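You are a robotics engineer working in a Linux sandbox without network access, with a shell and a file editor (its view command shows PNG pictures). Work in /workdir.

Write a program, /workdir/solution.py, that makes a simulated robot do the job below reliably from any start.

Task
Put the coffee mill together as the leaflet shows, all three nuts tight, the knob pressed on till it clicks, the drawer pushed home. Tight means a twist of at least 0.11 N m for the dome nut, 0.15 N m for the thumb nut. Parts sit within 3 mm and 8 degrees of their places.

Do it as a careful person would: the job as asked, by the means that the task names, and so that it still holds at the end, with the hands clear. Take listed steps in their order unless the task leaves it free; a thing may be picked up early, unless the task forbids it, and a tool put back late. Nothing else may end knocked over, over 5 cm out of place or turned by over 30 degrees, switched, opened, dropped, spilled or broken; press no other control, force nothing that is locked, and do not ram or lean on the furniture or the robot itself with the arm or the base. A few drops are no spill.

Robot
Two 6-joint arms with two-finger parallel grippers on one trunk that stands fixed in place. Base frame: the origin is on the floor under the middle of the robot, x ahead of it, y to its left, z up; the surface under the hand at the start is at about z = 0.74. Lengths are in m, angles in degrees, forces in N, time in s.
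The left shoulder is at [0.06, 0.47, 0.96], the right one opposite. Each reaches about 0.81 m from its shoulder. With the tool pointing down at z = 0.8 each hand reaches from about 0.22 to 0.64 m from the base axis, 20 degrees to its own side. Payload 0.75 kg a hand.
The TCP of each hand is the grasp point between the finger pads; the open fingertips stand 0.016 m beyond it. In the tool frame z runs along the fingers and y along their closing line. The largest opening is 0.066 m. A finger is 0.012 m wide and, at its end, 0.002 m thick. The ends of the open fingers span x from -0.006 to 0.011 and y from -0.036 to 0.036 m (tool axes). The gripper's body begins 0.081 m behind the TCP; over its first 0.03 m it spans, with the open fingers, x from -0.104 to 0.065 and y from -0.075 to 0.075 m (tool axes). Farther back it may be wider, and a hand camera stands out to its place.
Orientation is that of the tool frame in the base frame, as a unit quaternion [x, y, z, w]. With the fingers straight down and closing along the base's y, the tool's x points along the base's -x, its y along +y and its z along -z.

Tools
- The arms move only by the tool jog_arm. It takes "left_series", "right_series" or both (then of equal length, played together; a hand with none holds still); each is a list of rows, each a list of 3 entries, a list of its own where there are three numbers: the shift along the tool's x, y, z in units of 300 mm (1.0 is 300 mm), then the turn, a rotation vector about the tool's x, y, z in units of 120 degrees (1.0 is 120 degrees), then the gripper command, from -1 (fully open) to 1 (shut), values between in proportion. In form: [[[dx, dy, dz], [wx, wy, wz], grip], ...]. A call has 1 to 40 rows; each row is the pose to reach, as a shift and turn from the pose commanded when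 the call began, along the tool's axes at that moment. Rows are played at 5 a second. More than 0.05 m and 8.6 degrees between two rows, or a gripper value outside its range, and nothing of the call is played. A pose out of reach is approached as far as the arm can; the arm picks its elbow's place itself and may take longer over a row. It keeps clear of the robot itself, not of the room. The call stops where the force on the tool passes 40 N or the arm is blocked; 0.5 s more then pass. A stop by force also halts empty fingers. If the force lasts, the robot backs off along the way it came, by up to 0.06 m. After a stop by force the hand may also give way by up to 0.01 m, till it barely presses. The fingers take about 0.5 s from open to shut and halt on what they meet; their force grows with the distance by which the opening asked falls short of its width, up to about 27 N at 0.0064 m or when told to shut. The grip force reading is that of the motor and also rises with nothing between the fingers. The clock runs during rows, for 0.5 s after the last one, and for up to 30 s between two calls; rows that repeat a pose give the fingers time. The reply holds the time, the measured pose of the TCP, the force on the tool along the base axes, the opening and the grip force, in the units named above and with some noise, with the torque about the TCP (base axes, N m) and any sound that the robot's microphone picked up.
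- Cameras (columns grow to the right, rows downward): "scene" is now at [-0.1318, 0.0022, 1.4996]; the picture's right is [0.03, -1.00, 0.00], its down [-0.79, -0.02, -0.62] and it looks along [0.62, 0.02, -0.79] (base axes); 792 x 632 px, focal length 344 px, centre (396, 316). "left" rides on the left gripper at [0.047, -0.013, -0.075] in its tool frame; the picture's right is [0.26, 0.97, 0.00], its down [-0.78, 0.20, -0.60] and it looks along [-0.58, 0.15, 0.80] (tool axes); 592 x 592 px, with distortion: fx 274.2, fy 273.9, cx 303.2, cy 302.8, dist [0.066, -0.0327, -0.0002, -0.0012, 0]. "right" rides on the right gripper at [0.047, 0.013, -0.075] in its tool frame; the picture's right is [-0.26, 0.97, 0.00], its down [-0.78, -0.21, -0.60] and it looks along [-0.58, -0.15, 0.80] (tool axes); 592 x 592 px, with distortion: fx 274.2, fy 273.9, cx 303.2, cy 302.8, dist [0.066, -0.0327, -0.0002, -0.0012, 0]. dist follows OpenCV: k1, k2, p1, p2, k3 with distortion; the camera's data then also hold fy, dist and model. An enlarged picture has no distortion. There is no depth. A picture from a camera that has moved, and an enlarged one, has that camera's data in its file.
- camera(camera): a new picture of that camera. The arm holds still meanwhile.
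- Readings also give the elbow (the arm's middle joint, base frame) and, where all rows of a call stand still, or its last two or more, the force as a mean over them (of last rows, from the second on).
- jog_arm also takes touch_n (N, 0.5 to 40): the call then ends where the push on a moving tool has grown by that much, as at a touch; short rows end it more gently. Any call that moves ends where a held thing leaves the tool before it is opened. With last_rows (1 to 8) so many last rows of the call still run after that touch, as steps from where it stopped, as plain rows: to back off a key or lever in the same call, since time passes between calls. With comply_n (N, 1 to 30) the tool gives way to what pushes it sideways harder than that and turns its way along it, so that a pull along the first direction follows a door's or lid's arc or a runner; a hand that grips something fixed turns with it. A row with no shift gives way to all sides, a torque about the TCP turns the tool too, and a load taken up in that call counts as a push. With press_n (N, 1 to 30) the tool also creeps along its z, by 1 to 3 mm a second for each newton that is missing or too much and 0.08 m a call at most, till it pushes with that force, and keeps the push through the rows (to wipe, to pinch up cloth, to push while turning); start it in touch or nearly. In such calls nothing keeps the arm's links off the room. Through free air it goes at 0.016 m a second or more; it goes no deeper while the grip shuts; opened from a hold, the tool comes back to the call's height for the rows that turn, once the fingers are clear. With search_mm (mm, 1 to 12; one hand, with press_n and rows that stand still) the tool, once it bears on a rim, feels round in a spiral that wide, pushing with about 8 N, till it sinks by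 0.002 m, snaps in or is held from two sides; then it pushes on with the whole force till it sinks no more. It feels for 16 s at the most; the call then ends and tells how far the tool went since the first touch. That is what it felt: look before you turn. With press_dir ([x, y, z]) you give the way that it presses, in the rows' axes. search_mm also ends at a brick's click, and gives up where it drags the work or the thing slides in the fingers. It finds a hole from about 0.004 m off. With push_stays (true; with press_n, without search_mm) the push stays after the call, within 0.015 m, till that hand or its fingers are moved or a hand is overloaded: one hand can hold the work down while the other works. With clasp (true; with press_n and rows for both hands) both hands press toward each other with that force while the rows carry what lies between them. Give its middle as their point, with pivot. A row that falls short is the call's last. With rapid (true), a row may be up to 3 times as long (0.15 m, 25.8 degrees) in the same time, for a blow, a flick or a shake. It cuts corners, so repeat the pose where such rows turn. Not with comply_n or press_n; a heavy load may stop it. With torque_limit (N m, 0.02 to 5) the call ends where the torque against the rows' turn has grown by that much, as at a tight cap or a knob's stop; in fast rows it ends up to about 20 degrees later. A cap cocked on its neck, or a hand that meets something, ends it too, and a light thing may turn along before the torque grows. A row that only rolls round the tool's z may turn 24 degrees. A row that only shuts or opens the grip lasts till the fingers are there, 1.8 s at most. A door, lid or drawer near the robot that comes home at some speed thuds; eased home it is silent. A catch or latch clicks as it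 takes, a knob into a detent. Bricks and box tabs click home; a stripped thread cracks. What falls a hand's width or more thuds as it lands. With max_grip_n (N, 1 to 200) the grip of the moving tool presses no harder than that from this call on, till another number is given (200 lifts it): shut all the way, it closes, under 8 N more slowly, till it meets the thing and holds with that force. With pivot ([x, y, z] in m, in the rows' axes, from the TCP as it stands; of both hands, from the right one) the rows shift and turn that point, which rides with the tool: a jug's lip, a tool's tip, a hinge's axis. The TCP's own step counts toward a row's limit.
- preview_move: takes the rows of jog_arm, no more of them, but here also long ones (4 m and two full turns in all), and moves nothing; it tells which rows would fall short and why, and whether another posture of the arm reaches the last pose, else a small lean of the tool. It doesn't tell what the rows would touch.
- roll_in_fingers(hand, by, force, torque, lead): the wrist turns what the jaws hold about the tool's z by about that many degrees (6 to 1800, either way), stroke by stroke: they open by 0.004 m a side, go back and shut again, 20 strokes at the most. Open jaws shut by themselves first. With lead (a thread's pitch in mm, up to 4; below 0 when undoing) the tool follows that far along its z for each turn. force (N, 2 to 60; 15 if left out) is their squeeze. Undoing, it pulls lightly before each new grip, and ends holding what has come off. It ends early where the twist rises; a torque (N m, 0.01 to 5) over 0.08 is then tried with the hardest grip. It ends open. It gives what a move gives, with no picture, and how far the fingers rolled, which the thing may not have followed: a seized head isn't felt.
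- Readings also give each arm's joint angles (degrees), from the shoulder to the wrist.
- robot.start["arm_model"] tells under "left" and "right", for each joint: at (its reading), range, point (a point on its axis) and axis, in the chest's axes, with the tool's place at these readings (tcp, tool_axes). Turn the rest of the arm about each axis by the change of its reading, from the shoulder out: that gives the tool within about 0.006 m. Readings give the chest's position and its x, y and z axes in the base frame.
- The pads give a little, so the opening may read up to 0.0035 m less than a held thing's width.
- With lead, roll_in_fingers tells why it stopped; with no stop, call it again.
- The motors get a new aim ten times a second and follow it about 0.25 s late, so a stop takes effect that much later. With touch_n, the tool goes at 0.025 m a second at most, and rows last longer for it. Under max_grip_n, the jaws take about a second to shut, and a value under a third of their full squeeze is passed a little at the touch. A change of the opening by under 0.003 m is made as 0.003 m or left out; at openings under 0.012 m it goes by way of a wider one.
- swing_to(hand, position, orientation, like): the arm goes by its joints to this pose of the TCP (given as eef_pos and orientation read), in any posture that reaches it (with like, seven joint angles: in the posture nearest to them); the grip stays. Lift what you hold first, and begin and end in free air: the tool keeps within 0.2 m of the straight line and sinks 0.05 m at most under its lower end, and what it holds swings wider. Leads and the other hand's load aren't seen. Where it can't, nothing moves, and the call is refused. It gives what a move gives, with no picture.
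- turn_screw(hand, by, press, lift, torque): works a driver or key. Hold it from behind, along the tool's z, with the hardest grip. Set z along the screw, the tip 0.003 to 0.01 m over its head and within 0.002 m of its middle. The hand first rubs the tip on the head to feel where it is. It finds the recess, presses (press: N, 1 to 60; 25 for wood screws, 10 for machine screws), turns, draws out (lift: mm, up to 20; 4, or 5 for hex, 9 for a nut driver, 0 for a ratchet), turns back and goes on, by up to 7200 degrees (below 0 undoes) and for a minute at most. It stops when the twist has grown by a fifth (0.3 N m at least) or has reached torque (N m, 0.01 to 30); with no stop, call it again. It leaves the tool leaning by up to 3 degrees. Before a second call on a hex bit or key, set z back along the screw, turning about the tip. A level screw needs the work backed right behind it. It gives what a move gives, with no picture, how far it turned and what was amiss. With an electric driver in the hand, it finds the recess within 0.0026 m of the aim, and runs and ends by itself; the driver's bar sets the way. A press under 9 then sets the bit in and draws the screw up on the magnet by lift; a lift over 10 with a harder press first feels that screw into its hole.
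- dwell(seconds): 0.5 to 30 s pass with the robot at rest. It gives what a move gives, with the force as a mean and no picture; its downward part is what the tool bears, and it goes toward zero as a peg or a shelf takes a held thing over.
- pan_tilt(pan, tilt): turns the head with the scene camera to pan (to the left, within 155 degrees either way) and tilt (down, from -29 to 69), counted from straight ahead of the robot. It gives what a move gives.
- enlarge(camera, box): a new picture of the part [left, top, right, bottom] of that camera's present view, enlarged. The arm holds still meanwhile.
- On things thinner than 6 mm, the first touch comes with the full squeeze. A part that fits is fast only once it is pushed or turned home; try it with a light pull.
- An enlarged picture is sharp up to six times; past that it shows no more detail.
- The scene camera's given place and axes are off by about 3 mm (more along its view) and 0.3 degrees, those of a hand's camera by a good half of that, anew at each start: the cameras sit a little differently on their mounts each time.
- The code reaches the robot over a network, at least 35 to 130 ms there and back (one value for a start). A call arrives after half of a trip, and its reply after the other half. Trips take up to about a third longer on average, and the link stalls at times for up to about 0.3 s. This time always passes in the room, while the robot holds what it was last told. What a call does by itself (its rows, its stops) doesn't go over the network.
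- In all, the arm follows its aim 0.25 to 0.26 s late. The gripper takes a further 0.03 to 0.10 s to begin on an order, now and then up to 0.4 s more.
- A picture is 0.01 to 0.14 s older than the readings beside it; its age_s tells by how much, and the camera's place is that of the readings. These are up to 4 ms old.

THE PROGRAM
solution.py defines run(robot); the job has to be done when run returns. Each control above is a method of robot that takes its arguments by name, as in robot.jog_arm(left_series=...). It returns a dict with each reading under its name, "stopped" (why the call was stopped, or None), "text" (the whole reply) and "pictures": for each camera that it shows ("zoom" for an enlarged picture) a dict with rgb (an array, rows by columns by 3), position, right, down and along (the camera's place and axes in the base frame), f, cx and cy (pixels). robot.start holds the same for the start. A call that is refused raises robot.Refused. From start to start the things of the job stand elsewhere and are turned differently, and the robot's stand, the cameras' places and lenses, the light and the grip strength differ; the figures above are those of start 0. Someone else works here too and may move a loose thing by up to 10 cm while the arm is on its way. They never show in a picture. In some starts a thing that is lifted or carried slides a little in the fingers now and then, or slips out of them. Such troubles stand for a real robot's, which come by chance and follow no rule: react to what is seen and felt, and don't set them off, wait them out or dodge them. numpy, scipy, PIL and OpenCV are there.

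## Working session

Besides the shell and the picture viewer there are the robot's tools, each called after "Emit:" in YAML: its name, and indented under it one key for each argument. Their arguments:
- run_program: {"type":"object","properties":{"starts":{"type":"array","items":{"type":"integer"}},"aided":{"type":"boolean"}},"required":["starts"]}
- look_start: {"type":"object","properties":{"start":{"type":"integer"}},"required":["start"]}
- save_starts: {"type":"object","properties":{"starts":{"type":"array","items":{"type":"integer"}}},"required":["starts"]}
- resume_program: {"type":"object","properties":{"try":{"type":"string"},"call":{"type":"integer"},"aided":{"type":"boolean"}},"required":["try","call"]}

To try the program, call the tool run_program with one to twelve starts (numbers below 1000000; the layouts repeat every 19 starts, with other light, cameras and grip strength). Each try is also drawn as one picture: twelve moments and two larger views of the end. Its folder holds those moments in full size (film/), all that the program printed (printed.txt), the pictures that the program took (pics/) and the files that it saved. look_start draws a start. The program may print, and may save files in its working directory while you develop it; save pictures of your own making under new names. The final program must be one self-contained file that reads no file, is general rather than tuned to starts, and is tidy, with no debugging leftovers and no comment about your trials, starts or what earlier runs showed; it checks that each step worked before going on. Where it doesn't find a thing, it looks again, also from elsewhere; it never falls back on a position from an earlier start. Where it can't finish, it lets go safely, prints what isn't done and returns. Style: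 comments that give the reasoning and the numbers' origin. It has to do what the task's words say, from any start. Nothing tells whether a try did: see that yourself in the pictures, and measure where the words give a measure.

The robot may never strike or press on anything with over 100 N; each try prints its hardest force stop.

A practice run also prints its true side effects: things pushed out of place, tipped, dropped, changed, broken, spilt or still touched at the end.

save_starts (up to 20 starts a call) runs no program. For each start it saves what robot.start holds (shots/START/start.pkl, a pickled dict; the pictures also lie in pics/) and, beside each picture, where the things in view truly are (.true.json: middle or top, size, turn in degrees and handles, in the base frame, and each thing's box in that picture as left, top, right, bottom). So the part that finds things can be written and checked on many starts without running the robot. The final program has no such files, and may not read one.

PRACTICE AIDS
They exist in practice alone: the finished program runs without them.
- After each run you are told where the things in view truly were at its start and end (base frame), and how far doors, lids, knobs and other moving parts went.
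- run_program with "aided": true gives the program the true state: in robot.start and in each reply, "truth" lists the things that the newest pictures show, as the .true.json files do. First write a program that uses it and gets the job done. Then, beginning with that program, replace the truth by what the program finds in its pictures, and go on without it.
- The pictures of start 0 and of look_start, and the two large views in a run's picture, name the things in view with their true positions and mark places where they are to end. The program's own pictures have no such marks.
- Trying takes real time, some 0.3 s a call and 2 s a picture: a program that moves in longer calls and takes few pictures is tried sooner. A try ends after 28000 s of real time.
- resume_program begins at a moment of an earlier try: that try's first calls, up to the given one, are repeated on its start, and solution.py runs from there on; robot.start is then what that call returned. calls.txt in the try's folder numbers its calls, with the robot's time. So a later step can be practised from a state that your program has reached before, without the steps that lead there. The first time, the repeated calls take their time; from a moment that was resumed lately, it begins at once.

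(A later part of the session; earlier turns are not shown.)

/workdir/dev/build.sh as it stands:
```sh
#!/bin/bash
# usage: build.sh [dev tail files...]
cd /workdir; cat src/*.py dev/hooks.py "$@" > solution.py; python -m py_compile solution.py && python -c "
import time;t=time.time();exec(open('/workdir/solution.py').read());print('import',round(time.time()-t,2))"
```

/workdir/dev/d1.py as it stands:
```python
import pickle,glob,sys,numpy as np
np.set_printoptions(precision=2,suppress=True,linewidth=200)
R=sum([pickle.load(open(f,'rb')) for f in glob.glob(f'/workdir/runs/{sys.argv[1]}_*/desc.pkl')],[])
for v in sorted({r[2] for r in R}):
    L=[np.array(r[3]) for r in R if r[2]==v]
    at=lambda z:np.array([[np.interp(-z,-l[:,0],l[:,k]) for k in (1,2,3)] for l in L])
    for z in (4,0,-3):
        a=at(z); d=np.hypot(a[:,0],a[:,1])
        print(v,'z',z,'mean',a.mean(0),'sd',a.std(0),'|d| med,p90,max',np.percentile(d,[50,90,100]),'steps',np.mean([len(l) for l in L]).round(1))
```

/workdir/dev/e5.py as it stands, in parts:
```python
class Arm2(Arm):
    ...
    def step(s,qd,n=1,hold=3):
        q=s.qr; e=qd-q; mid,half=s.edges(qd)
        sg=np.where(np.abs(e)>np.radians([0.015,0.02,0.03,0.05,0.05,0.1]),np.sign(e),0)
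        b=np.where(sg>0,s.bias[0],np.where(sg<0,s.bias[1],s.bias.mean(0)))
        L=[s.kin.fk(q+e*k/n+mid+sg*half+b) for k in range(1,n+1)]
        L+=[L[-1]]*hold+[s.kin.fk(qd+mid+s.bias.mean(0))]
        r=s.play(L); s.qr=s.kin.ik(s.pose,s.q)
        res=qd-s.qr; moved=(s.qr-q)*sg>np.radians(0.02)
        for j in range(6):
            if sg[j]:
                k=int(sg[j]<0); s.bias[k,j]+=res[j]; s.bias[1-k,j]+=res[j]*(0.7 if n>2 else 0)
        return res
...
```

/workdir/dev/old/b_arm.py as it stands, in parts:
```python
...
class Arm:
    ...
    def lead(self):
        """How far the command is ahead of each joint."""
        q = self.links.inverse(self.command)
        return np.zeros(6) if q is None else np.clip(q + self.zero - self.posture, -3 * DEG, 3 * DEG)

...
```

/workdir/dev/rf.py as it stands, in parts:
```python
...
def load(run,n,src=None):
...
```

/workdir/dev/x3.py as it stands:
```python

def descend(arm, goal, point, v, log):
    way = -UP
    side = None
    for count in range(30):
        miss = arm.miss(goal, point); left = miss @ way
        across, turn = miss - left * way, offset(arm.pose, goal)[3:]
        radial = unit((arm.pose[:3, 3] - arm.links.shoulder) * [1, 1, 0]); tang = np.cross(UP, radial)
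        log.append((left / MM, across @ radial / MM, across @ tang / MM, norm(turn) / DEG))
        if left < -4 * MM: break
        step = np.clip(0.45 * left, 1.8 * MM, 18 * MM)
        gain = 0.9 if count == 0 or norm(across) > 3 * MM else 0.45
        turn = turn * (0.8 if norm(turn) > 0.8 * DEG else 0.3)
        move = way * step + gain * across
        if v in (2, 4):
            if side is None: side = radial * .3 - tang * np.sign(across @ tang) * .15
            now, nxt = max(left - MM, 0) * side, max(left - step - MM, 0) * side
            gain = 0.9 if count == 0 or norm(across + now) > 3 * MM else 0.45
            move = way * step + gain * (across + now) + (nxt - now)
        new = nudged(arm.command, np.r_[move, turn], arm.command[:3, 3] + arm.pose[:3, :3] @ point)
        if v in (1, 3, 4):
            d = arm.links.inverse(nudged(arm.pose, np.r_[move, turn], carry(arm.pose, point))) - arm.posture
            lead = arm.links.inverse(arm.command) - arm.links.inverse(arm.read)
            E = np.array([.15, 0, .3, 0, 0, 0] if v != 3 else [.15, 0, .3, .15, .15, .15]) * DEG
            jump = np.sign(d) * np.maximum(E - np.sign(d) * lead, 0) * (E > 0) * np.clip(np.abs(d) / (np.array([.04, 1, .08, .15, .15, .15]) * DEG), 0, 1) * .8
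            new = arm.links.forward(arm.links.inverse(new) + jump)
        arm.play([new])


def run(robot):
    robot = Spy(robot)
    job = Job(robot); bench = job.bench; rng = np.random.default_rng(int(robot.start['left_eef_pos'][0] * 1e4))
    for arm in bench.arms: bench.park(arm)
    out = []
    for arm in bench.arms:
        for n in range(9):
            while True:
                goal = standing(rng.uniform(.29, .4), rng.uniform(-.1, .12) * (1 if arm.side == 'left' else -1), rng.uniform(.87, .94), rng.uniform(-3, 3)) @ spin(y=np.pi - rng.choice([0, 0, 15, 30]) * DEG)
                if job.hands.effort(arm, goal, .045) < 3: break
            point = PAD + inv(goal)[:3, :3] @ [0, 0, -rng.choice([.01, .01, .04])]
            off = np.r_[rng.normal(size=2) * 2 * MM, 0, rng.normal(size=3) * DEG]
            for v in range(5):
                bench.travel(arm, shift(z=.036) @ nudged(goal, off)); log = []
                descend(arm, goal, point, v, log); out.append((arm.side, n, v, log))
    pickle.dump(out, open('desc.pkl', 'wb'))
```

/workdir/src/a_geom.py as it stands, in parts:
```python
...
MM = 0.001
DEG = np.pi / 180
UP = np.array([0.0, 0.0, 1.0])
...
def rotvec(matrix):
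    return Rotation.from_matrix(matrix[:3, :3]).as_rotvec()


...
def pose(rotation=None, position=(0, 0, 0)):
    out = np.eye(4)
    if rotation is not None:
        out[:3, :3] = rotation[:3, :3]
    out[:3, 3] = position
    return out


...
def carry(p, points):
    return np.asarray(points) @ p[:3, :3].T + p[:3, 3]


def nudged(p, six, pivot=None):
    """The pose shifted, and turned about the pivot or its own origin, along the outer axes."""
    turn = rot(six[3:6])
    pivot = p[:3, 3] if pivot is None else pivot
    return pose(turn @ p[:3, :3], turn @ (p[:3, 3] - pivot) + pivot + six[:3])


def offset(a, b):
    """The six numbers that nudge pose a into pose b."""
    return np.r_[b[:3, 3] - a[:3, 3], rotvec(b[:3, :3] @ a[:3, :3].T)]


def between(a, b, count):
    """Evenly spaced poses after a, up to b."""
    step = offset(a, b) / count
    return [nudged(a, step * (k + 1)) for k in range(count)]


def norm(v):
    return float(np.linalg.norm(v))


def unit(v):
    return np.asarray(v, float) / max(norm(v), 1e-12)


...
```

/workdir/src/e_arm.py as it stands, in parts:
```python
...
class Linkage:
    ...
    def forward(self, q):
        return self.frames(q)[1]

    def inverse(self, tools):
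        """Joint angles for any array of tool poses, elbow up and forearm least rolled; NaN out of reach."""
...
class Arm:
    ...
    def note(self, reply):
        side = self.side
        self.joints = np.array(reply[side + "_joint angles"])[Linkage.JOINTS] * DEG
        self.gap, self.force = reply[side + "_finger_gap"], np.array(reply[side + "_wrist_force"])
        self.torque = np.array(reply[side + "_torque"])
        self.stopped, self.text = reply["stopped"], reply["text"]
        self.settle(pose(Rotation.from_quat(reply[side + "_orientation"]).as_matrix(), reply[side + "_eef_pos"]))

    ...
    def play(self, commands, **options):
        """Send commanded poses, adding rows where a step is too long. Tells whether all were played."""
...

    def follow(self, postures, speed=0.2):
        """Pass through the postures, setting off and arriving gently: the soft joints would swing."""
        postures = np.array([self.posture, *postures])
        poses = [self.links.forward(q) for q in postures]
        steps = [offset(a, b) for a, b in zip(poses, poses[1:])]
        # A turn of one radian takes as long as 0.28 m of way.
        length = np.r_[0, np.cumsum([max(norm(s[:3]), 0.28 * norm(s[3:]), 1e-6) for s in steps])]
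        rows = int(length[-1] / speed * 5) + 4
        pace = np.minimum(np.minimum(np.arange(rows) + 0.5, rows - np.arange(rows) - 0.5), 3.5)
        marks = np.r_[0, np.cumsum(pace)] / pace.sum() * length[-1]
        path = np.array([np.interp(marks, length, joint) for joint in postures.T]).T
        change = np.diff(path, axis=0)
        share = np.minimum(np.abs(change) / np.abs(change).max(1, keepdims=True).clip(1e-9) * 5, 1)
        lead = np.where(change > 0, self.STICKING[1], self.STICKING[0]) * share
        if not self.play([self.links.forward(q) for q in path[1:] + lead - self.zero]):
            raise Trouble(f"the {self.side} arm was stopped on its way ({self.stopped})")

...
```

Emit:
run_program:
  starts: [8]
  aided: true

```text
start 8: the program ran to its end; ended at 103 s after 87 calls; force stops 0; side effects: none; picture: runs/022_start8/film.png
truly, at the start (base frame, m): mill case middle [0.427, 0.036, 0.786], turned -2.0 degrees; cone burr middle [0.426, 0.439, 0.796], turned -79.0 degrees; ring burr middle [0.329, 0.29, 0.751], turned -37.0 degrees; bean hopper middle [0.535, -0.197, 0.759], turned 170.0 degrees; shaft bush middle [0.555, 0.45, 0.749], turned -99.0 degrees; thrust collar middle [0.331, -0.296, 0.744], turned -112.0 degrees; mill crank middle [0.324, -0.089, 0.752], turned 25.0 degrees; grounds drawer middle [0.507, 0.215, 0.76], turned 117.0 degrees; thumb nut middle [0.368, 0.413, 0.751], turned -153.0 degrees; thumb nut middle [0.404, -0.184, 0.751], turned -144.0 degrees; dome nut middle [0.328, -0.415, 0.748], turned -48.0 degrees; crank knob middle [0.5, -0.427, 0.753], turned -70.0 degrees; parts block middle [0.5, 0.39, 0.752], turned -90.0 degrees
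truly, at the end (base frame, m): mill case middle [0.427, 0.036, 0.786], turned -2.0 degrees; cone burr middle [0.426, 0.439, 0.796], turned -79.0 degrees; ring burr middle [0.329, 0.29, 0.751], turned -37.0 degrees; bean hopper middle [0.535, -0.197, 0.759], turned 170.0 degrees; shaft bush middle [0.555, 0.45, 0.749], turned -99.0 degrees; thrust collar middle [0.331, -0.296, 0.744], turned -112.0 degrees; mill crank middle [0.324, -0.089, 0.752], turned 25.0 degrees; grounds drawer middle [0.507, 0.215, 0.76], turned 117.0 degrees; thumb nut middle [0.368, 0.413, 0.751], turned -153.0 degrees; thumb nut middle [0.404, -0.184, 0.751], turned -144.0 degrees; dome nut middle [0.328, -0.415, 0.748], turned -48.0 degrees; crank knob middle [0.5, -0.427, 0.753], turned -70.0 degrees; parts block middle [0.5, 0.39, 0.752], turned -90.0 degrees; coffee mill leaflet middle [0.771, 0.021, 0.873], turned -82.0 degrees
.04, 0.04, 0.04, 0.04, 0.04, 0.04, 0.04, 0.04, 0.04, 0.04, 0.04]
swing 11.699999999999996
  r [-1.03, -0.94, -1.16, -1.3, -1.05, -1.08, -1.25, -1.11, -1.19, -1.16, -0.89, -0.86, -1.03, -0.92]
  t [0.44, 0.39, 0.42, 0.39, 0.22, 0.36, 0.11, 0.14, 0.19, 0.06, 0.11, 0.33, 0.08, 0.25]
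  dz [-1.4, -2.0, -1.9, -2.2, -2.2, -1.7, -2.0, -1.9, -2.1, -2.2, -2.1, -2.3, -1.4]
  wr [0.32, 0.26, 0.26, 0.26, 0.26, 0.26, 0.26, 0.26, 0.26, 0.26, 0.2, 0.26, 0.26, 0.2]
  wt [0.76, 0.86, 0.86, 0.86, 0.86, 0.86, 0.86, 0.86, 0.86, 0.86, 0.95, 0.86, 0.86, 0.95]
  wz [0.04, 0.04, 0.04, 0.04, 0.04, 0.04, 0.04, 0.04, 0.04, 0.04, 0.04, 0.04, 0.04, 0.04]
touch 11.700000000000003
  r [-1.3, -1.44, -0.75, -0.72, -1.39, -1.03, -1.19, -1.3, -1.03, -0.8, -0.69, -1.28, -1.86, -1.75]
  t [-0.33, -0.36, -0.22, -0.36, -0.28, -0.28, -0.17, -0.33, -0.28, -0.3, -0.14, -0.11, -0.08, -0.28]
  dz [-1.9, -2.2, -1.7, -2.3, -2.2, -2.3, -1.5, -2.1, -2.1, -2.0, -1.7, -3.3, -1.1]
  wr [0.0, 0.0, 0.0, 0.16, 0.16, 0.0, 0.1, 0.1, 0.16, 0.16, 0.16, 0.16, 0.1, 0.1]
  wt [0.83, 0.83, 0.83, 0.79, 0.79, 0.83, 0.89, 0.89, 0.79, 0.79, 0.79, 0.79, 0.89, 0.89]
  wz [0.19, 0.19, 0.19, 0.19, 0.19, 0.19, 0.04, 0.04, 0.04, 0.04, 0.04, 0.04, 0.04, 0.04]
rows 20.099999999999994
  r [-1.16, -1.53, -1.39, -1.03, -2.02, -1.75, -1.14, -2.05, -1.69, -1.44, -1.0, -1.05, -1.11, -1.78]
  t [-0.3, -0.3, -0.28, -0.28, -0.33, -0.28, -0.08, -0.19, -0.19, 0.0, -0.06, -0.14, 0.14, -0.14]
  dz [-2.9, -0.5, -2.1, -3.8, -0.9, -1.3, -3.9, -0.5, -1.5, -2.3, -2.6, -2.0, -2.2]
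  wr [0.04, 0.07, 0.07, 0.07, 0.01, 0.07, 0.04, 0.01, -0.03, 0.04, -0.03, 0.01, -0.03, 0.01]
  wt [0.99, 1.14, 1.14, 1.14, 1.24, 1.14, 0.98, 1.24, 1.08, 0.99, 1.08, 1.24, 1.08, 1.24]
  wz [0.15, 0.19, 0.19, 0.19, 0.19, 0.19, 0.19, 0.15, 0.15, 0.15, 0.15, 0.15, 0.15, 0.15]
hold 20.099999999999994
  r [-1.72, -1.75, -1.55, -1.36, -1.58, -1.33, -0.94, -1.86, -1.53, -1.08, -1.66, -1.36, -1.94, -1.75]
  t [-0.06, -0.28, -0.17, -0.06, -0.03, 0.17, 0.03, -0.08, 0.06, 0.0, 0.03, -0.06, -0.03, 0.08]
  dz [-2.2, -1.7, -2.6, -2.2, -0.9, -2.6, -2.6, -1.1, -2.0, -3.6, -1.0, -1.5, -1.7]
  wr [0.0, 0.0, 0.0, 0.0, 0.0, 0.0, 0.0, -0.06, 0.0, 0.0, -0.06, 0.0, -0.06, 0.0]
  wt [0.83, 0.83, 0.83, 0.83, 0.83, 0.83, 0.83, 0.92, 0.83, 0.83, 0.92, 0.83, 0.92, 0.83]
  wz [0.19, 0.19, 0.19, 0.19, 0.19, 0.19, 0.19, 0.19, 0.19, 0.19, 0.19, 0.19, 0.19, 0.19]
[-1.6  0.3 18. ] [0.  1.  0.1] [ 1.8 -2.1  6.1]
[-1.5  0.5 14.2] [0.1 1.  0.1] [ 1.5 -2.2  5.3]
[-1.3  0.2 10.1] [0.1 1.  0.1] [ 0.8 -2.2  4.8]
```

```bash
cd /workdir; python - <<'E'
s=open('src/e_arm.py').read()
s=s.replace('''    def follow(self, postures''','''    def aim(self, command):
        """A short step to a commanded pose. It scatters by 0.1 mm where a jogged row scatters by 0.4 mm."""
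        try:
            self.note(self.robot.swing_to(
                hand=self.side, position=command[:3, 3].tolist(), like=np.insert(self.joints / DEG, 2, 0).tolist(),
                orientation=Rotation.from_matrix(command[:3, :3]).as_quat().tolist()))
        except self.robot.Refused as refusal:
            print('refused', refusal)  # dev
            return self.play([command])
        self.command = self.read.copy() if self.stopped else command
        return not self.stopped

    def follow(self, postures''')
open('src/e_arm.py','w').write(s)
s=open('dev/x3.py').read()
s=s.replace("arm.play([new])","arm.aim(new)")
s=s.replace("if v in (2, 4):","if v == 4: gain = .9 if count == 0 else .75; move = way * step + gain * across; turn = offset(arm.pose, goal)[3:] * (.8 if count < 2 else .4)\n        if v == 2: gain = .9 if count == 0 else .75; move = way * step + gain * across\n        if False:")
s=s.replace("if v != 3 else","if v < 3 else")
s=s.replace("range(9)","range(7)")
open('dev/x3.py','w').write(s)
E
dev/build.sh dev/x3.py
```

```text
import 0.74
```

Emit:
run_program:
  starts: [0,8]
  aided: true

```text
start 0: the program ran to its end; ended at 581 s after 552 calls; force stops 0; side effects: none; picture: runs/023_start0/film.png
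truly, at the start (base frame, m): mill case middle [0.414, 0.022, 0.786], turned -87.0 degrees; cone burr middle [0.498, 0.165, 0.796], turned 35.0 degrees; ring burr middle [0.309, 0.328, 0.751], turned 58.0 degrees; bean hopper middle [0.627, -0.275, 0.759], turned -20.0 degrees; shaft bush middle [0.598, 0.236, 0.749], turned 125.0 degrees; burr spring middle [0.45, 0.328, 0.748], turned -17.0 degrees; thrust collar middle [0.415, -0.384, 0.744], turned -62.0 degrees; mill crank middle [0.352, -0.258, 0.752], turned -51.0 degrees; grounds drawer middle [0.344, 0.219, 0.76], turned -8.0 degrees; thumb nut middle [0.413, 0.407, 0.751], turned 20.0 degrees; dome nut middle [0.357, -0.137, 0.748], turned 158.0 degrees; crank knob middle [0.459, -0.146, 0.753], turned -41.0 degrees; parts block middle [0.5, 0.39, 0.752], turned -90.0 degrees
truly, at the end (base frame, m): mill case middle [0.414, 0.022, 0.786], turned -87.0 degrees; cone burr middle [0.498, 0.165, 0.796], turned 35.0 degrees; ring burr middle [0.309, 0.328, 0.751], turned 58.0 degrees; bean hopper middle [0.627, -0.275, 0.759], turned -20.0 degrees; shaft bush middle [0.598, 0.236, 0.749], turned 125.0 degrees; burr spring middle [0.45, 0.328, 0.748], turned -17.0 degrees; thrust collar middle [0.415, -0.384, 0.744], turned -62.0 degrees; mill crank middle [0.352, -0.258, 0.752], turned -51.0 degrees; grounds drawer middle [0.344, 0.219, 0.76], turned -8.0 degrees; thumb nut middle [0.413, 0.407, 0.751], turned 20.0 degrees; dome nut middle [0.357, -0.137, 0.748], turned 158.0 degrees; crank knob middle [0.459, -0.146, 0.753], turned -41.0 degrees; parts block middle [0.5, 0.39, 0.752], turned -90.0 degrees

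start 8: the program ran to its end; ended at 577 s after 516 calls; force stops 0; side effects: none; picture: runs/023_start8/film.png
truly, at the start (base frame, m): mill case middle [0.427, 0.036, 0.786], turned -2.0 degrees; cone burr middle [0.426, 0.439, 0.796], turned -79.0 degrees; ring burr middle [0.329, 0.29, 0.751], turned -37.0 degrees; bean hopper middle [0.535, -0.197, 0.759], turned 170.0 degrees; shaft bush middle [0.555, 0.45, 0.749], turned -99.0 degrees; thrust collar middle [0.331, -0.296, 0.744], turned -112.0 degrees; mill crank middle [0.324, -0.089, 0.752], turned 25.0 degrees; grounds drawer middle [0.507, 0.215, 0.76], turned 117.0 degrees; thumb nut middle [0.368, 0.413, 0.751], turned -153.0 degrees; thumb nut middle [0.404, -0.184, 0.751], turned -144.0 degrees; dome nut middle [0.328, -0.415, 0.748], turned -48.0 degrees; crank knob middle [0.5, -0.427, 0.753], turned -70.0 degrees; parts block middle [0.5, 0.39, 0.752], turned -90.0 degrees
truly, at the end (base frame, m): mill case middle [0.427, 0.036, 0.786], turned -2.0 degrees; cone burr middle [0.426, 0.439, 0.796], turned -79.0 degrees; ring burr middle [0.329, 0.29, 0.751], turned -37.0 degrees; bean hopper middle [0.535, -0.197, 0.759], turned 170.0 degrees; shaft bush middle [0.555, 0.45, 0.749], turned -99.0 degrees; burr spring middle [0.507, 0.508, 0.748], turned -128.0 degrees; thrust collar middle [0.331, -0.296, 0.744], turned -112.0 degrees; mill crank middle [0.324, -0.089, 0.752], turned 25.0 degrees; grounds drawer middle [0.507, 0.215, 0.76], turned 117.0 degrees; thumb nut middle [0.368, 0.413, 0.751], turned -153.0 degrees; thumb nut middle [0.404, -0.184, 0.751], turned -144.0 degrees; dome nut middle [0.328, -0.415, 0.748], turned -48.0 degrees; crank knob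 middle [0.5, -0.427, 0.753], turned -70.0 degrees; parts block middle [0.5, 0.39, 0.752], turned -90.0 degrees
```

```bash
cd /workdir; python dev/d1.py 023; grep -c refused runs/023*/printed.txt
```

```text
0 z 4 mean [-0.14  0.    0.49] sd [1.11 0.58 0.31] |d| med,p90,max [0.71 2.21 2.53] steps 8.4
0 z 0 mean [-0.    0.05  0.39] sd [0.77 0.41 0.29] |d| med,p90,max [0.48 1.28 2.67] steps 8.4
0 z -3 mean [0.25 0.01 0.31] sd [0.7  0.41 0.29] |d| med,p90,max [0.5  1.05 3.04] steps 8.4
1 z 4 mean [ 1.75 -0.01  0.55] sd [0.95 0.34 0.42] |d| med,p90,max [1.81 2.79 4.59] steps 7.0
1 z 0 mean [1.56 0.   0.51] sd [0.94 0.36 0.36] |d| med,p90,max [1.36 2.87 3.72] steps 7.0
1 z -3 mean [ 1.44 -0.01  0.47] sd [0.9  0.33 0.3 ] |d| med,p90,max [1.36 2.46 4.1 ] steps 7.0
2 z 4 mean [-0.27  0.05  0.39] sd [0.87 0.48 0.25] |d| med,p90,max [0.53 1.76 2.34] steps 8.6
2 z 0 mean [ 0.14 -0.    0.35] sd [0.74 0.43 0.21] |d| med,p90,max [0.54 1.22 2.37] steps 8.6
2 z -3 mean [0.32 0.03 0.32] sd [0.71 0.5  0.22] |d| med,p90,max [0.67 1.41 1.92] steps 8.6
3 z 4 mean [1.5  0.02 0.54] sd [0.66 0.38 0.33] |d| med,p90,max [1.65 2.26 2.77] steps 6.9
3 z 0 mean [ 1.55 -0.01  0.52] sd [0.77 0.3  0.3 ] |d| med,p90,max [1.54 2.46 3.08] steps 6.9
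3 z -3 mean [ 1.44 -0.06  0.48] sd [0.81 0.43 0.27] |d| med,p90,max [1.62 2.4  3.02] steps 6.9
4 z 4 mean [ 1.09 -0.06  0.44] sd [0.63 0.33 0.34] |d| med,p90,max [1.08 1.97 2.44] steps 6.8
4 z 0 mean [1.11 0.01 0.44] sd [0.61 0.3  0.3 ] |d| med,p90,max [1.11 1.89 2.26] steps 6.8
4 z -3 mean [0.92 0.01 0.41] sd [0.69 0.34 0.28] |d| med,p90,max [0.89 2.05 2.24] steps 6.8
runs/023_start0/printed.txt:0
runs/023_start8/printed.txt:0
```

```bash
cd /workdir; python - <<'E'
s=open('dev/x3.py').read()
s=s.replace("norm(turn) / DEG))","norm(turn) / DEG, *arm.links.inverse(arm.command) / DEG, *arm.links.inverse(arm.read) / DEG, *arm.joints / DEG))")
s=s.replace("for v in range(5)","for v in (0, 3)").replace("range(7)","range(6)").replace("left < -4 * MM","left < -9 * MM")
open('dev/x3.py','w').write(s)
E
dev/build.sh dev/x3.py
```

```text
import 0.57
```

Emit:
run_program:
  starts: [0,8]
  aided: true

```text
start 0: the program ran to its end; ended at 279 s after 248 calls; force stops 0; side effects: none; picture: runs/024_start0/film.png
truly, at the start (base frame, m): mill case middle [0.414, 0.022, 0.786], turned -87.0 degrees; cone burr middle [0.498, 0.165, 0.796], turned 35.0 degrees; ring burr middle [0.309, 0.328, 0.751], turned 58.0 degrees; bean hopper middle [0.627, -0.275, 0.759], turned -20.0 degrees; shaft bush middle [0.598, 0.236, 0.749], turned 125.0 degrees; burr spring middle [0.45, 0.328, 0.748], turned -17.0 degrees; thrust collar middle [0.415, -0.384, 0.744], turned -62.0 degrees; mill crank middle [0.352, -0.258, 0.752], turned -51.0 degrees; grounds drawer middle [0.344, 0.219, 0.76], turned -8.0 degrees; thumb nut middle [0.413, 0.407, 0.751], turned 20.0 degrees; dome nut middle [0.357, -0.137, 0.748], turned 158.0 degrees; crank knob middle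 [0.459, -0.146, 0.753], turned -41.0 degrees; parts block middle [0.5, 0.39, 0.752], turned -90.0 degrees
truly, at the end (base frame, m): mill case middle [0.414, 0.022, 0.786], turned -87.0 degrees; cone burr middle [0.498, 0.165, 0.796], turned 35.0 degrees; ring burr middle [0.309, 0.328, 0.751], turned 58.0 degrees; bean hopper middle [0.627, -0.275, 0.759], turned -20.0 degrees; shaft bush middle [0.598, 0.236, 0.749], turned 125.0 degrees; burr spring middle [0.45, 0.328, 0.748], turned -17.0 degrees; thrust collar middle [0.415, -0.384, 0.744], turned -62.0 degrees; mill crank middle [0.352, -0.258, 0.752], turned -51.0 degrees; grounds drawer middle [0.344, 0.219, 0.76], turned -8.0 degrees; thumb nut middle [0.413, 0.407, 0.751], turned 20.0 degrees; dome nut middle [0.357, -0.137, 0.748], turned 158.0 degrees; crank knob middle [0.459, -0.146, 0.753], turned -41.0 degrees; parts block middle [0.5, 0.39, 0.752], turned -90.0 degrees; coffee mill leaflet middle [0.791, 0.051, 0.873], turned -91.0 degrees

start 8: the program ran to its end; ended at 289 s after 244 calls; force stops 0; side effects: none; picture: runs/024_start8/film.png
truly, at the start (base frame, m): mill case middle [0.427, 0.036, 0.786], turned -2.0 degrees; cone burr middle [0.426, 0.439, 0.796], turned -79.0 degrees; ring burr middle [0.329, 0.29, 0.751], turned -37.0 degrees; bean hopper middle [0.535, -0.197, 0.759], turned 170.0 degrees; shaft bush middle [0.555, 0.45, 0.749], turned -99.0 degrees; thrust collar middle [0.331, -0.296, 0.744], turned -112.0 degrees; mill crank middle [0.324, -0.089, 0.752], turned 25.0 degrees; grounds drawer middle [0.507, 0.215, 0.76], turned 117.0 degrees; thumb nut middle [0.368, 0.413, 0.751], turned -153.0 degrees; thumb nut middle [0.404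, -0.184, 0.751], turned -144.0 degrees; dome nut middle [0.328, -0.415, 0.748], turned -48.0 degrees; crank knob middle [0.5, -0.427, 0.753], turned -70.0 degrees; parts block middle [0.5, 0.39, 0.752], turned -90.0 degrees
truly, at the end (base frame, m): mill case middle [0.427, 0.036, 0.786], turned -2.0 degrees; cone burr middle [0.426, 0.439, 0.796], turned -79.0 degrees; ring burr middle [0.329, 0.29, 0.751], turned -37.0 degrees; bean hopper middle [0.535, -0.197, 0.759], turned 170.0 degrees; shaft bush middle [0.555, 0.45, 0.749], turned -99.0 degrees; burr spring middle [0.507, 0.508, 0.748], turned -128.0 degrees; thrust collar middle [0.331, -0.296, 0.744], turned -112.0 degrees; mill crank middle [0.324, -0.089, 0.752], turned 25.0 degrees; grounds drawer middle [0.507, 0.215, 0.76], turned 117.0 degrees; thumb nut middle [0.368, 0.413, 0.751], turned -153.0 degrees; thumb nut middle [0.404, -0.184, 0.751], turned -144.0 degrees; dome nut middle [0.328, -0.415, 0.748], turned -48.0 degrees; crank knob middle [0.5, -0.427, 0.753], turned -70.0 degrees; parts block middle [0.5, 0.39, 0.752], turned -90.0 degrees
```

```bash
cd /workdir; cat > dev/d2.py <<'E'
import pickle,glob,sys,numpy as np
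np.set_printoptions(precision=2,suppress=True,linewidth=200)
for f in sorted(glob.glob(f'/workdir/runs/{sys.argv[1]}_*/desc.pkl')):
  R=pickle.load(open(f,'rb'))
  for side in ('left','right'):
    L=[np.array(r[3]) for r in R if r[0]==side]
    dq=np.vstack([np.diff(l[:,10:16],axis=0) for l in L]); lead=np.vstack([(l[:,4:10]-l[:,10:16])[1:] for l in L])
    print(f[-22:-9],side)
    for j in range(6):
        s=''
        for lo,hi in ((-99,-.5),(-.5,-.1),(-.1,-.03),(-.03,.03),(.03,.1),(.1,.5),(.5,99)):
            m=(dq[:,j]>lo)&(dq[:,j]<=hi); s+=f' | {lead[m,j].mean():5.2f}±{lead[m,j].std():.2f}({m.sum():2d})' if m.sum() else ' |'+' '*15
        print(' ',j,s)
R=pickle.load(open(f,'rb'))
for r in R[:2]+R[14:15]:
    l=np.array(r[3]); print(r[:3]); print(np.c_[l[:,:4],l[:,4:10]-l[:,10:16],np.diff(l[:,10:16],axis=0,prepend=l[:1,10:16])])
E
python dev/d2.py 024
```

```text
ns/024_start0 left
  0  |                | -0.08±0.06( 6) | -0.08±0.10(19) |  0.01±0.11(51) |  0.05±0.11(17) |  0.11±0.09(11) |  0.13±0.02( 2)
  1  |                | -1.28±0.62( 4) | -0.83±0.43( 9) | -0.52±0.45(18) | -0.42±0.35(30) | -0.34±0.25(35) | -0.23±0.15(10)
  2  |                | -0.40±0.24( 2) | -0.07±0.29( 5) | -0.14±0.27( 6) |  0.01±0.31( 8) |  0.23±0.21(55) |  0.20±0.24(30)
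  3  | -0.09±0.13( 8) | -0.06±0.19(20) | -0.09±0.19(23) | -0.04±0.17(28) | -0.11±0.17(15) | -0.00±0.15(11) | -0.07±0.00( 1)
  4  | -0.30±0.21(44) | -0.35±0.22(56) |                | -0.11±0.23( 3) | -0.20±0.12( 2) | -0.09±0.00( 1) |               
  5  |                |  0.04±0.14( 3) |  0.16±0.17(13) |  0.13±0.15(25) |  0.11±0.14(25) |  0.12±0.18(28) |  0.12±0.18(12)
ns/024_start0 right
  0  |                | -0.19±0.06( 9) | -0.04±0.09(18) |  0.01±0.11(59) |  0.04±0.07(15) |  0.12±0.07( 9) |  0.12±0.05( 3)
  1  |                |                | -0.85±0.74( 7) | -0.91±0.54(16) | -0.40±0.29(20) | -0.38±0.14(58) | -0.38±0.09(12)
  2  | -0.64±0.00( 1) | -0.03±0.18( 4) |  0.10±0.21( 7) |  0.11±0.26( 6) |  0.04±0.21( 9) |  0.11±0.19(59) |  0.08±0.19(27)
  3  | -0.19±0.14( 7) | -0.12±0.19(19) | -0.15±0.22(13) |  0.02±0.28(41) | -0.04±0.16(15) |  0.10±0.21(14) |  0.32±0.08( 4)
  4  | -0.27±0.22(41) | -0.33±0.21(64) | -0.30±0.10( 3) | -0.45±0.06( 2) | -0.41±0.06( 3) |                |               
  5  | -0.04±0.07( 2) | -0.00±0.26( 8) |  0.07±0.16(17) |  0.05±0.19(30) |  0.03±0.26(23) |  0.15±0.21(24) |  0.12±0.21( 9)
ns/024_start8 left
  0  |                | -0.12±0.06( 6) | -0.02±0.13(14) |  0.07±0.09(46) |  0.07±0.11(22) |  0.13±0.08(15) |  0.14±0.00( 1)
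  1  |                | -2.59±0.52( 2) | -0.49±0.21(10) | -0.52±0.66(25) | -0.41±0.23(24) | -0.29±0.22(33) | -0.32±0.13(10)
  2  | -0.62±0.00( 1) | -0.53±0.09( 4) |  0.04±0.25( 4) |  0.14±0.37( 3) |  0.12±0.26(15) |  0.05±0.30(44) |  0.12±0.34(33)
  3  | -0.20±0.10( 9) | -0.12±0.17(17) | -0.12±0.19(15) | -0.18±0.17(36) | -0.15±0.21(12) | -0.03±0.10(14) |  0.08±0.00( 1)
  4  | -0.29±0.32(45) | -0.33±0.34(51) | -0.25±0.18( 5) | -0.22±0.00( 1) | -0.37±0.02( 2) |                |               
  5  | -0.06±0.03( 2) | -0.02±0.14(10) | -0.02±0.21( 9) |  0.13±0.20(32) |  0.17±0.18(23) |  0.19±0.17(19) |  0.13±0.10( 9)
ns/024_start8 right
  0  | -0.14±0.10( 2) | -0.11±0.05( 4) |  0.03±0.07(12) |  0.05±0.09(61) |  0.10±0.08(21) |  0.13±0.08( 9) |               
  1  |                |                | -0.37±0.25(10) | -0.26±0.11( 9) | -0.33±0.24(28) | -0.25±0.14(47) | -0.28±0.15(15)
  2  | -0.84±0.49( 3) | -0.09±0.44( 4) | -0.33±0.29(11) |  0.04±0.28( 6) | -0.08±0.31(13) |  0.01±0.21(39) |  0.09±0.26(33)
  3  | -0.09±0.18( 7) | -0.06±0.17(18) | -0.01±0.12(16) | -0.09±0.12(36) | -0.05±0.17(18) | -0.04±0.16(11) |  0.05±0.13( 3)
  4  | -0.22±0.23(44) | -0.15±0.22(45) | -0.17±0.29( 9) | -0.30±0.12( 5) | -0.33±0.23( 3) | -0.31±0.28( 3) |               
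  5  | -0.24±0.16( 6) |  0.01±0.12(21) |  0.09±0.14(11) |  0.14±0.23(26) |  0.02±0.18(20) |  0.08±0.22(23) |  0.21±0.13( 2)
('left', 0, 0)
[[41.27 -0.4  -2.91  2.17  0.01  1.05 -0.05  0.19  0.1  -0.23  0.    0.    0.    0.    0.    0.  ]
 [ 9.61  2.14 -0.91  1.36  0.1  -0.29 -0.09  0.11 -0.18  0.17  0.11  3.18  0.09  0.24 -0.1   0.55]
 [ 0.72  1.64 -0.19  0.61  0.09 -0.69 -0.22  0.07  0.    0.08  0.07  0.01  1.84  0.01 -2.52  0.5 ]
 [ 0.12  1.48 -0.08  0.61  0.09 -0.65 -0.03  0.06 -0.41  0.09  0.01  0.07  0.   -0.   -0.07  0.01]
 [ 0.02  0.39 -0.19  0.33  0.16 -0.56  0.14 -0.09 -0.55  0.21 -0.06  0.01  0.06  0.14 -0.37 -0.11]
 [-0.88 -0.11  0.    0.22  0.14 -0.58  0.34 -0.08 -0.72  0.2   0.04  0.08  0.06 -0.07 -0.24  0.06]
 [-1.08 -0.59  0.06  0.11  0.13 -0.58  0.65 -0.06 -0.98  0.17  0.03  0.04 -0.01 -0.06 -0.13  0.05]
 [-3.18 -0.32  0.3   0.07  0.08 -0.53  0.48 -0.01 -0.79  0.18  0.05 -0.03  0.49 -0.06 -0.58  0.  ]
 [-5.48  0.2   0.17  0.07  0.09 -0.47  0.29 -0.02 -0.64  0.2  -0.02  0.01  0.43  0.01 -0.44 -0.02]
 [-6.98  0.1   0.37  0.07  0.06 -0.45  0.31 -0.01 -0.68  0.19  0.02  0.1   0.11 -0.   -0.22  0.02]
 [-7.97 -0.34  0.14  0.15  0.04 -0.41  0.38  0.05 -0.68  0.17 -0.    0.07  0.09 -0.05 -0.26  0.01]
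 [-9.77 -0.38  0.42  0.15 -0.   -0.43  0.4   0.07 -0.64  0.14  0.03  0.11  0.16 -0.01 -0.27  0.03]]
('left', 0, 3)
[[ 26.22   3.39  -2.44   1.25  -0.04  -0.17  -0.51   0.19  -0.15  -0.07   0.     0.     0.     0.     0.     0.  ]
 [ 13.12   1.87   0.63   0.4    0.05  -0.1   -0.2    0.11  -0.11   0.16   0.23   1.04   0.73   0.21  -1.57   1.02]
 [  3.82   2.79   1.57   0.62  -0.18  -0.23  -0.16   0.11  -0.1   -0.07   0.1    0.53   0.84  -0.    -0.99   0.29]
 [ -1.39   2.3    0.35   1.08  -0.16  -0.46  -0.43  -0.01  -0.4   -0.02  -0.18   0.72  -0.32   0.15   0.06  -0.23]
 [ -5.48   1.36  -0.14   0.46   0.11  -0.74   0.26  -0.2   -0.45   0.21  -0.03  -0.05   1.    -0.03  -1.57   0.06]
 [ -6.28   1.46   0.17   0.46   0.11  -0.64   0.34  -0.22  -0.73   0.2    0.03   0.02   0.12  -0.01  -0.14   0.03]
 [ -6.68   0.62  -0.06   0.25   0.1   -0.55   0.44  -0.14  -0.86   0.16   0.02   0.05   0.03  -0.11  -0.29   0.06]
 [ -8.18   0.48  -0.09   0.25   0.11  -0.56   0.53  -0.13  -1.02   0.17  -0.     0.11   0.1    0.    -0.21  -0.01]
 [-12.38   0.38   0.02   0.13   0.06  -0.57   0.05  -0.01  -0.38   0.15   0.05   0.1    0.69  -0.11  -1.01   0.03]]
('right', 1, 0)
[[24.46  7.    1.39  1.07  0.09 -0.11 -0.86  0.11  0.07 -0.01  0.    0.    0.    0.    0.    0.  ]
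 [11.15  0.88 -0.09  0.67  0.28 -0.38 -0.82 -0.43  0.05  0.31  0.32  2.76 -2.63 -0.4   0.4   0.41]
 [11.25 -2.4   0.26  0.67  0.11 -0.23 -0.19  0.04  0.04  0.11  0.25  0.    0.04 -0.66 -0.85  0.22]
 [ 6.94 -1.37  0.11  0.33  0.11 -0.45  0.38  0.04 -0.48  0.1   0.01  0.23  0.34  0.01 -0.21 -0.04]
 [ 3.54 -1.37  0.11  0.33  0.12 -0.53  0.46  0.01 -0.4   0.17  0.    0.08  0.51  0.02 -0.58 -0.08]
 [-1.56  0.89  0.13  0.08  0.14 -0.47 -0.24 -0.01 -0.02  0.13 -0.01 -0.09  1.09  0.02 -0.64  0.05]
 [-3.36  0.69 -0.17  0.08  0.12 -0.44 -0.3  -0.02 -0.01  0.11  0.03  0.11  0.15  0.   -0.26 -0.  ]
 [-3.66  0.5  -0.25  0.08  0.11 -0.38 -0.12 -0.02 -0.27  0.06  0.01  0.06 -0.06 -0.   -0.01  0.01]
 [-4.06 -0.38 -0.01  0.21  0.15 -0.25 -0.13 -0.08 -0.16  0.1  -0.04 -0.04  0.18  0.06 -0.39 -0.09]
 [-6.06 -0.41  0.2   0.05  0.14 -0.43  0.17 -0.02 -0.37  0.06  0.01  0.25 -0.11 -0.08 -0.    0.02]
 [-8.96  0.12 -0.02  0.11  0.13 -0.35 -0.17 -0.01 -0.08 -0.01  0.03 -0.05  0.66  0.01 -0.6   0.03]
 [-9.16 -0.48 -0.02  0.33  0.09 -0.17 -0.24  0.08  0.05 -0.18  0.04 -0.1   0.25 -0.08 -0.39  0.1 ]]
```

```bash
cd /workdir; python - <<'E'
s=open('dev/x3.py').read()
a=s.index('def descend'); b=s.index('def run')
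s=s[:a]+'''def descend(arm, goal, point, v, log):
    way = -UP
    for count in range(40):
        miss = arm.miss(goal, point); left = miss @ way
        across, turn = miss - left * way, offset(arm.pose, goal)[3:]
        radial = unit((arm.pose[:3, 3] - arm.links.shoulder) * [1, 1, 0]); tang = np.cross(UP, radial)
        log.append((left / MM, across @ radial / MM, across @ tang / MM, norm(turn) / DEG, *arm.links.inverse(arm.command) / DEG, *arm.links.inverse(arm.read) / DEG, *arm.joints / DEG))
        if left < -5 * MM: break
        if count == 0 or left > 24 * MM:
            move = way * np.clip(left - 17 * MM, 4 * MM, 18 * MM) + .9 * (across - radial * 2 * MM * (v == 4))
            arm.play(between(arm.command, nudged(arm.command, np.r_[move, .8 * turn], arm.command[:3, 3] + arm.pose[:3, :3] @ point), 2)); continue
        step, gain = (3 * MM, .7) if v == 3 else (2 * MM, .5)
        want = np.r_[way * step + gain * across, .4 * turn]
        here = arm.links.forward(arm.posture)
        def at(q): p = arm.links.forward(q); return np.r_[carry(p, point), rotvec(p[:3, :3] @ here[:3, :3].T)]
        J = np.array([(at(arm.posture + 1e-4 * e) - at(arm.posture)) / 1e-4 for e in np.eye(6)]).T
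        d = np.linalg.solve(J, want)
        qc = arm.links.inverse(arm.command)
        if v > 1:
            if d[1] < 0:
                W = np.r_[[1 / .1 / MM] * 3, [1 / .5 / DEG] * 3]; f = [0, 2, 3, 4, 5]
                d = np.zeros(6); d[f] = np.linalg.lstsq(J[:, f] * W[:, None], want * W, rcond=None)[0]
            lead = qc[0] - arm.links.inverse(arm.read)[0]
            d[0] += np.sign(d[0]) * max(.08 * DEG - np.sign(d[0]) * lead, 0) * min(abs(d[0]) / (.03 * DEG), 1)
        arm.aim(arm.links.forward(qc + d))


'''+s[b:]
s=s.replace("for v in (0, 3)","for v in (1, 2, 3, 4)").replace("range(6):\n            while","range(5):\n            while")
open('dev/x3.py','w').write(s)
E
dev/build.sh dev/x3.py
```

```text
import 0.62
```

Emit:
run_program:
  starts: [0,8]
  aided: true

```text
start 0: the program ran to its end; ended at 474 s after 474 calls; force stops 0; side effects: none; picture: runs/025_start0/film.png
truly, at the start (base frame, m): mill case middle [0.414, 0.022, 0.786], turned -87.0 degrees; cone burr middle [0.498, 0.165, 0.796], turned 35.0 degrees; ring burr middle [0.309, 0.328, 0.751], turned 58.0 degrees; bean hopper middle [0.627, -0.275, 0.759], turned -20.0 degrees; shaft bush middle [0.598, 0.236, 0.749], turned 125.0 degrees; burr spring middle [0.45, 0.328, 0.748], turned -17.0 degrees; thrust collar middle [0.415, -0.384, 0.744], turned -62.0 degrees; mill crank middle [0.352, -0.258, 0.752], turned -51.0 degrees; grounds drawer middle [0.344, 0.219, 0.76], turned -8.0 degrees; thumb nut middle [0.413, 0.407, 0.751], turned 20.0 degrees; dome nut middle [0.357, -0.137, 0.748], turned 158.0 degrees; crank knob middle [0.459, -0.146, 0.753], turned -41.0 degrees; parts block middle [0.5, 0.39, 0.752], turned -90.0 degrees
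truly, at the end (base frame, m): mill case middle [0.414, 0.022, 0.786], turned -87.0 degrees; cone burr middle [0.498, 0.165, 0.796], turned 35.0 degrees; ring burr middle [0.309, 0.328, 0.751], turned 58.0 degrees; bean hopper middle [0.627, -0.275, 0.759], turned -20.0 degrees; shaft bush middle [0.598, 0.236, 0.749], turned 125.0 degrees; burr spring middle [0.45, 0.328, 0.748], turned -17.0 degrees; thrust collar middle [0.415, -0.384, 0.744], turned -62.0 degrees; mill crank middle [0.352, -0.258, 0.752], turned -51.0 degrees; grounds drawer middle [0.344, 0.219, 0.76], turned -8.0 degrees; thumb nut middle [0.413, 0.407, 0.751], turned 20.0 degrees; dome nut middle [0.357, -0.137, 0.748], turned 158.0 degrees; crank knob middle [0.459, -0.146, 0.753], turned -41.0 degrees; parts block middle [0.5, 0.39, 0.752], turned -90.0 degrees

start 8: the program ran to its end; ended at 525 s after 513 calls; force stops 0; side effects: none; picture: runs/025_start8/film.png
truly, at the start (base frame, m): mill case middle [0.427, 0.036, 0.786], turned -2.0 degrees; cone burr middle [0.426, 0.439, 0.796], turned -79.0 degrees; ring burr middle [0.329, 0.29, 0.751], turned -37.0 degrees; bean hopper middle [0.535, -0.197, 0.759], turned 170.0 degrees; shaft bush middle [0.555, 0.45, 0.749], turned -99.0 degrees; thrust collar middle [0.331, -0.296, 0.744], turned -112.0 degrees; mill crank middle [0.324, -0.089, 0.752], turned 25.0 degrees; grounds drawer middle [0.507, 0.215, 0.76], turned 117.0 degrees; thumb nut middle [0.368, 0.413, 0.751], turned -153.0 degrees; thumb nut middle [0.404, -0.184, 0.751], turned -144.0 degrees; dome nut middle [0.328, -0.415, 0.748], turned -48.0 degrees; crank knob middle [0.5, -0.427, 0.753], turned -70.0 degrees; parts block middle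 [0.5, 0.39, 0.752], turned -90.0 degrees
truly, at the end (base frame, m): mill case middle [0.427, 0.036, 0.786], turned -2.0 degrees; cone burr middle [0.426, 0.439, 0.796], turned -79.0 degrees; ring burr middle [0.329, 0.29, 0.751], turned -37.0 degrees; bean hopper middle [0.535, -0.197, 0.759], turned 170.0 degrees; shaft bush middle [0.555, 0.45, 0.749], turned -99.0 degrees; thrust collar middle [0.331, -0.296, 0.744], turned -112.0 degrees; mill crank middle [0.324, -0.089, 0.752], turned 25.0 degrees; grounds drawer middle [0.507, 0.215, 0.76], turned 117.0 degrees; thumb nut middle [0.368, 0.413, 0.751], turned -153.0 degrees; thumb nut middle [0.404, -0.184, 0.751], turned -144.0 degrees; dome nut middle [0.328, -0.415, 0.748], turned -48.0 degrees; crank knob middle [0.5, -0.427, 0.753], turned -70.0 degrees; parts block middle [0.5, 0.39, 0.752], turned -90.0 degrees; coffee mill leaflet middle [0.771, 0.021, 0.873], turned -82.0 degrees
```

```bash
cd /workdir; python dev/d1.py 025; python dev/d2.py 025 | tail -48 | head -33
```

```text
1 z 4 mean [0.23 0.13 0.46] sd [0.66 0.6  0.43] |d| med,p90,max [0.6  1.47 2.01] steps 11.7
1 z 0 mean [0.3  0.06 0.44] sd [0.57 0.57 0.39] |d| med,p90,max [0.64 1.22 2.21] steps 11.7
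1 z -3 mean [0.43 0.12 0.45] sd [0.71 0.71 0.41] |d| med,p90,max [0.75 1.52 2.49] steps 11.7
2 z 4 mean [-0.15  0.02  0.33] sd [0.49 0.35 0.35] |d| med,p90,max [0.52 0.98 1.1 ] steps 13.6
2 z 0 mean [-0.04  0.11  0.33] sd [0.29 0.32 0.3 ] |d| med,p90,max [0.34 0.72 0.92] steps 13.6
2 z -3 mean [-0.04  0.05  0.31] sd [0.43 0.41 0.29] |d| med,p90,max [0.49 0.86 1.14] steps 13.6
3 z 4 mean [ 0.17 -0.1   0.4 ] sd [0.5  0.46 0.45] |d| med,p90,max [0.56 0.99 1.72] steps 10.1
3 z 0 mean [ 0.12 -0.21  0.36] sd [0.53 0.47 0.46] |d| med,p90,max [0.49 1.4  1.7 ] steps 10.1
3 z -3 mean [ 0.03 -0.05  0.36] sd [0.53 0.31 0.38] |d| med,p90,max [0.4  0.88 1.68] steps 10.1
4 z 4 mean [-0.02 -0.19  0.44] sd [1.   0.33 0.5 ] |d| med,p90,max [0.51 1.69 2.59] steps 13.4
4 z 0 mean [0.09 0.06 0.39] sd [0.55 0.41 0.39] |d| med,p90,max [0.58 1.05 1.68] steps 13.4
4 z -3 mean [0.13 0.1  0.37] sd [0.4  0.49 0.31] |d| med,p90,max [0.5  1.02 1.21] steps 13.4
  0  |                | -0.14±0.03( 2) | -0.05±0.09(29) |  0.00±0.11(116) |  0.07±0.12(42) |  0.13±0.09(31) |               
  1  |                | -0.87±0.62( 7) | -0.79±0.62(22) | -0.74±0.49(53) | -0.50±0.23(63) | -0.45±0.35(60) | -0.24±0.33(15)
  2  | -0.37±0.24( 4) | -0.31±0.43(16) | -0.07±0.30(15) | -0.17±0.30(13) |  0.10±0.36(18) |  0.05±0.30(98) |  0.03±0.30(56)
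  3  | -0.13±0.16(16) | -0.07±0.15(35) | -0.03±0.19(38) | -0.05±0.15(79) |  0.03±0.11(33) |  0.01±0.18(18) | -0.14±0.00( 1)
  4  | -0.26±0.28(70) | -0.29±0.28(120) | -0.36±0.29(15) | -0.25±0.15( 7) | -0.13±0.00( 1) | -0.34±0.18( 7) |               
  5  | -0.02±0.17( 5) | -0.06±0.19(21) | -0.01±0.16(33) |  0.04±0.21(83) | -0.00±0.23(34) |  0.10±0.15(40) |  0.15±0.17( 4)
ns/025_start8 right
  0  | -0.24±0.00( 1) | -0.16±0.09(11) | -0.05±0.09(44) |  0.02±0.11(127) |  0.06±0.11(48) |  0.12±0.08(17) |               
  1  |                | -0.39±0.12( 4) | -0.38±0.22(18) | -0.38±0.21(62) | -0.37±0.23(45) | -0.29±0.19(97) | -0.17±0.28(22)
  2  | -0.79±0.22( 6) | -0.25±0.40(20) | -0.01±0.25(11) | -0.04±0.28(26) |  0.02±0.29(36) |  0.04±0.26(110) | -0.09±0.23(39)
  3  | -0.15±0.13(10) | -0.06±0.17(46) | -0.05±0.18(32) | -0.08±0.15(80) | -0.11±0.20(41) | -0.06±0.13(35) |  0.19±0.09( 4)
  4  | -0.12±0.23(66) | -0.22±0.26(145) | -0.31±0.29( 7) | -0.12±0.13( 9) | -0.28±0.22( 8) | -0.24±0.22(10) | -0.07±0.12( 3)
  5  | -0.11±0.16( 5) | -0.02±0.21(40) | -0.03±0.22(37) |  0.04±0.24(64) | -0.01±0.24(39) |  0.07±0.23(56) |  0.06±0.14( 7)
('left', 0, 1)
[[39.66 -0.44 -2.83  2.04  0.02  0.9  -0.07  0.15  0.16 -0.26  0.    0.    0.    0.    0.    0.  ]
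 [22.13 -0.19 -2.4   0.64  0.21  0.8   0.22  0.21 -0.23  0.3   0.02  1.86 -0.09  0.06 -0.17  0.36]
 [ 7.21  1.53 -0.71  1.3   0.19 -0.5   0.2   0.13 -0.28  0.18  0.13  1.41  0.2   0.1  -0.17  0.46]
 [ 2.61  2.17  0.59  1.23  0.12 -0.68  0.07  0.05 -0.44  0.12  0.1   0.03  0.85  0.08 -0.94  0.17]
 [ 0.82  0.48  0.76  0.66  0.08 -0.7   0.14  0.05 -0.35  0.28  0.03 -0.02  0.49 -0.02 -1.09 -0.13]
 [-0.38  0.72  1.09  0.66  0.01 -0.74  0.41  0.04 -0.82  0.32  0.04  0.01  0.22 -0.01 -0.23  0.04]
 [-2.98  0.19  1.33  0.46 -0.06 -0.87  0.53  0.02 -0.89  0.01  0.02  0.12  0.32  0.01 -0.61  0.37]
 [-7.48  0.36  1.41  0.26 -0.08 -0.86 -0.   -0.14 -0.24  0.02 -0.04 -0.02  0.97  0.14 -1.26 -0.11]]
('left', 0, 2)
[[25.82  3.32 -0.72  1.21 -0.14 -0.13 -0.68 -0.01  0.07 -0.12  0.    0.    0.    0.    0.    0.  ]
 [16.52  1.35 -1.01  0.62 -0.05 -0.18 -0.62  0.   -0.24  0.26 -0.02  1.1  -0.14 -0.04 -0.6   0.66]
 [14.12  1.02 -1.33  0.49  0.17 -0.3  -0.45 -0.02 -0.51  0.31 -0.04  0.26  0.    0.03 -0.16  0.2 ]
 [12.22  0.06 -0.06  0.35  0.07 -0.44 -0.19  0.09 -0.69  0.18  0.17  0.21  0.03 -0.11 -0.35  0.3 ]
 [11.92 -1.26 -0.03  0.13 -0.01 -0.53  0.28  0.14 -0.92  0.11  0.01  0.1  -0.07 -0.01 -0.29  0.11]
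 [ 9.43 -2.41  0.37  0.44 -0.04 -0.54  0.11  0.02 -0.21  0.09 -0.02  0.01  0.56  0.18 -1.03  0.01]
 [ 6.42 -0.86  0.48  0.15 -0.07 -0.63  0.09 -0.05 -0.25  0.04 -0.01  0.09  0.37  0.04 -0.09  0.03]
 [ 4.42  0.    0.47  0.15 -0.08 -0.52 -0.11 -0.08 -0.14  0.   -0.   -0.09  0.55  0.   -0.46 -0.01]
 [ 2.22  0.02  0.33  0.15 -0.08 -0.5  -0.18 -0.13 -0.06 -0.01 -0.02  0.11  0.25  0.01 -0.35 -0.02]
 [ 2.03 -0.63  0.24  0.34 -0.07 -0.34 -0.16 -0.18  0.04 -0.02 -0.01 -0.04  0.16  0.01 -0.37 -0.02]
```

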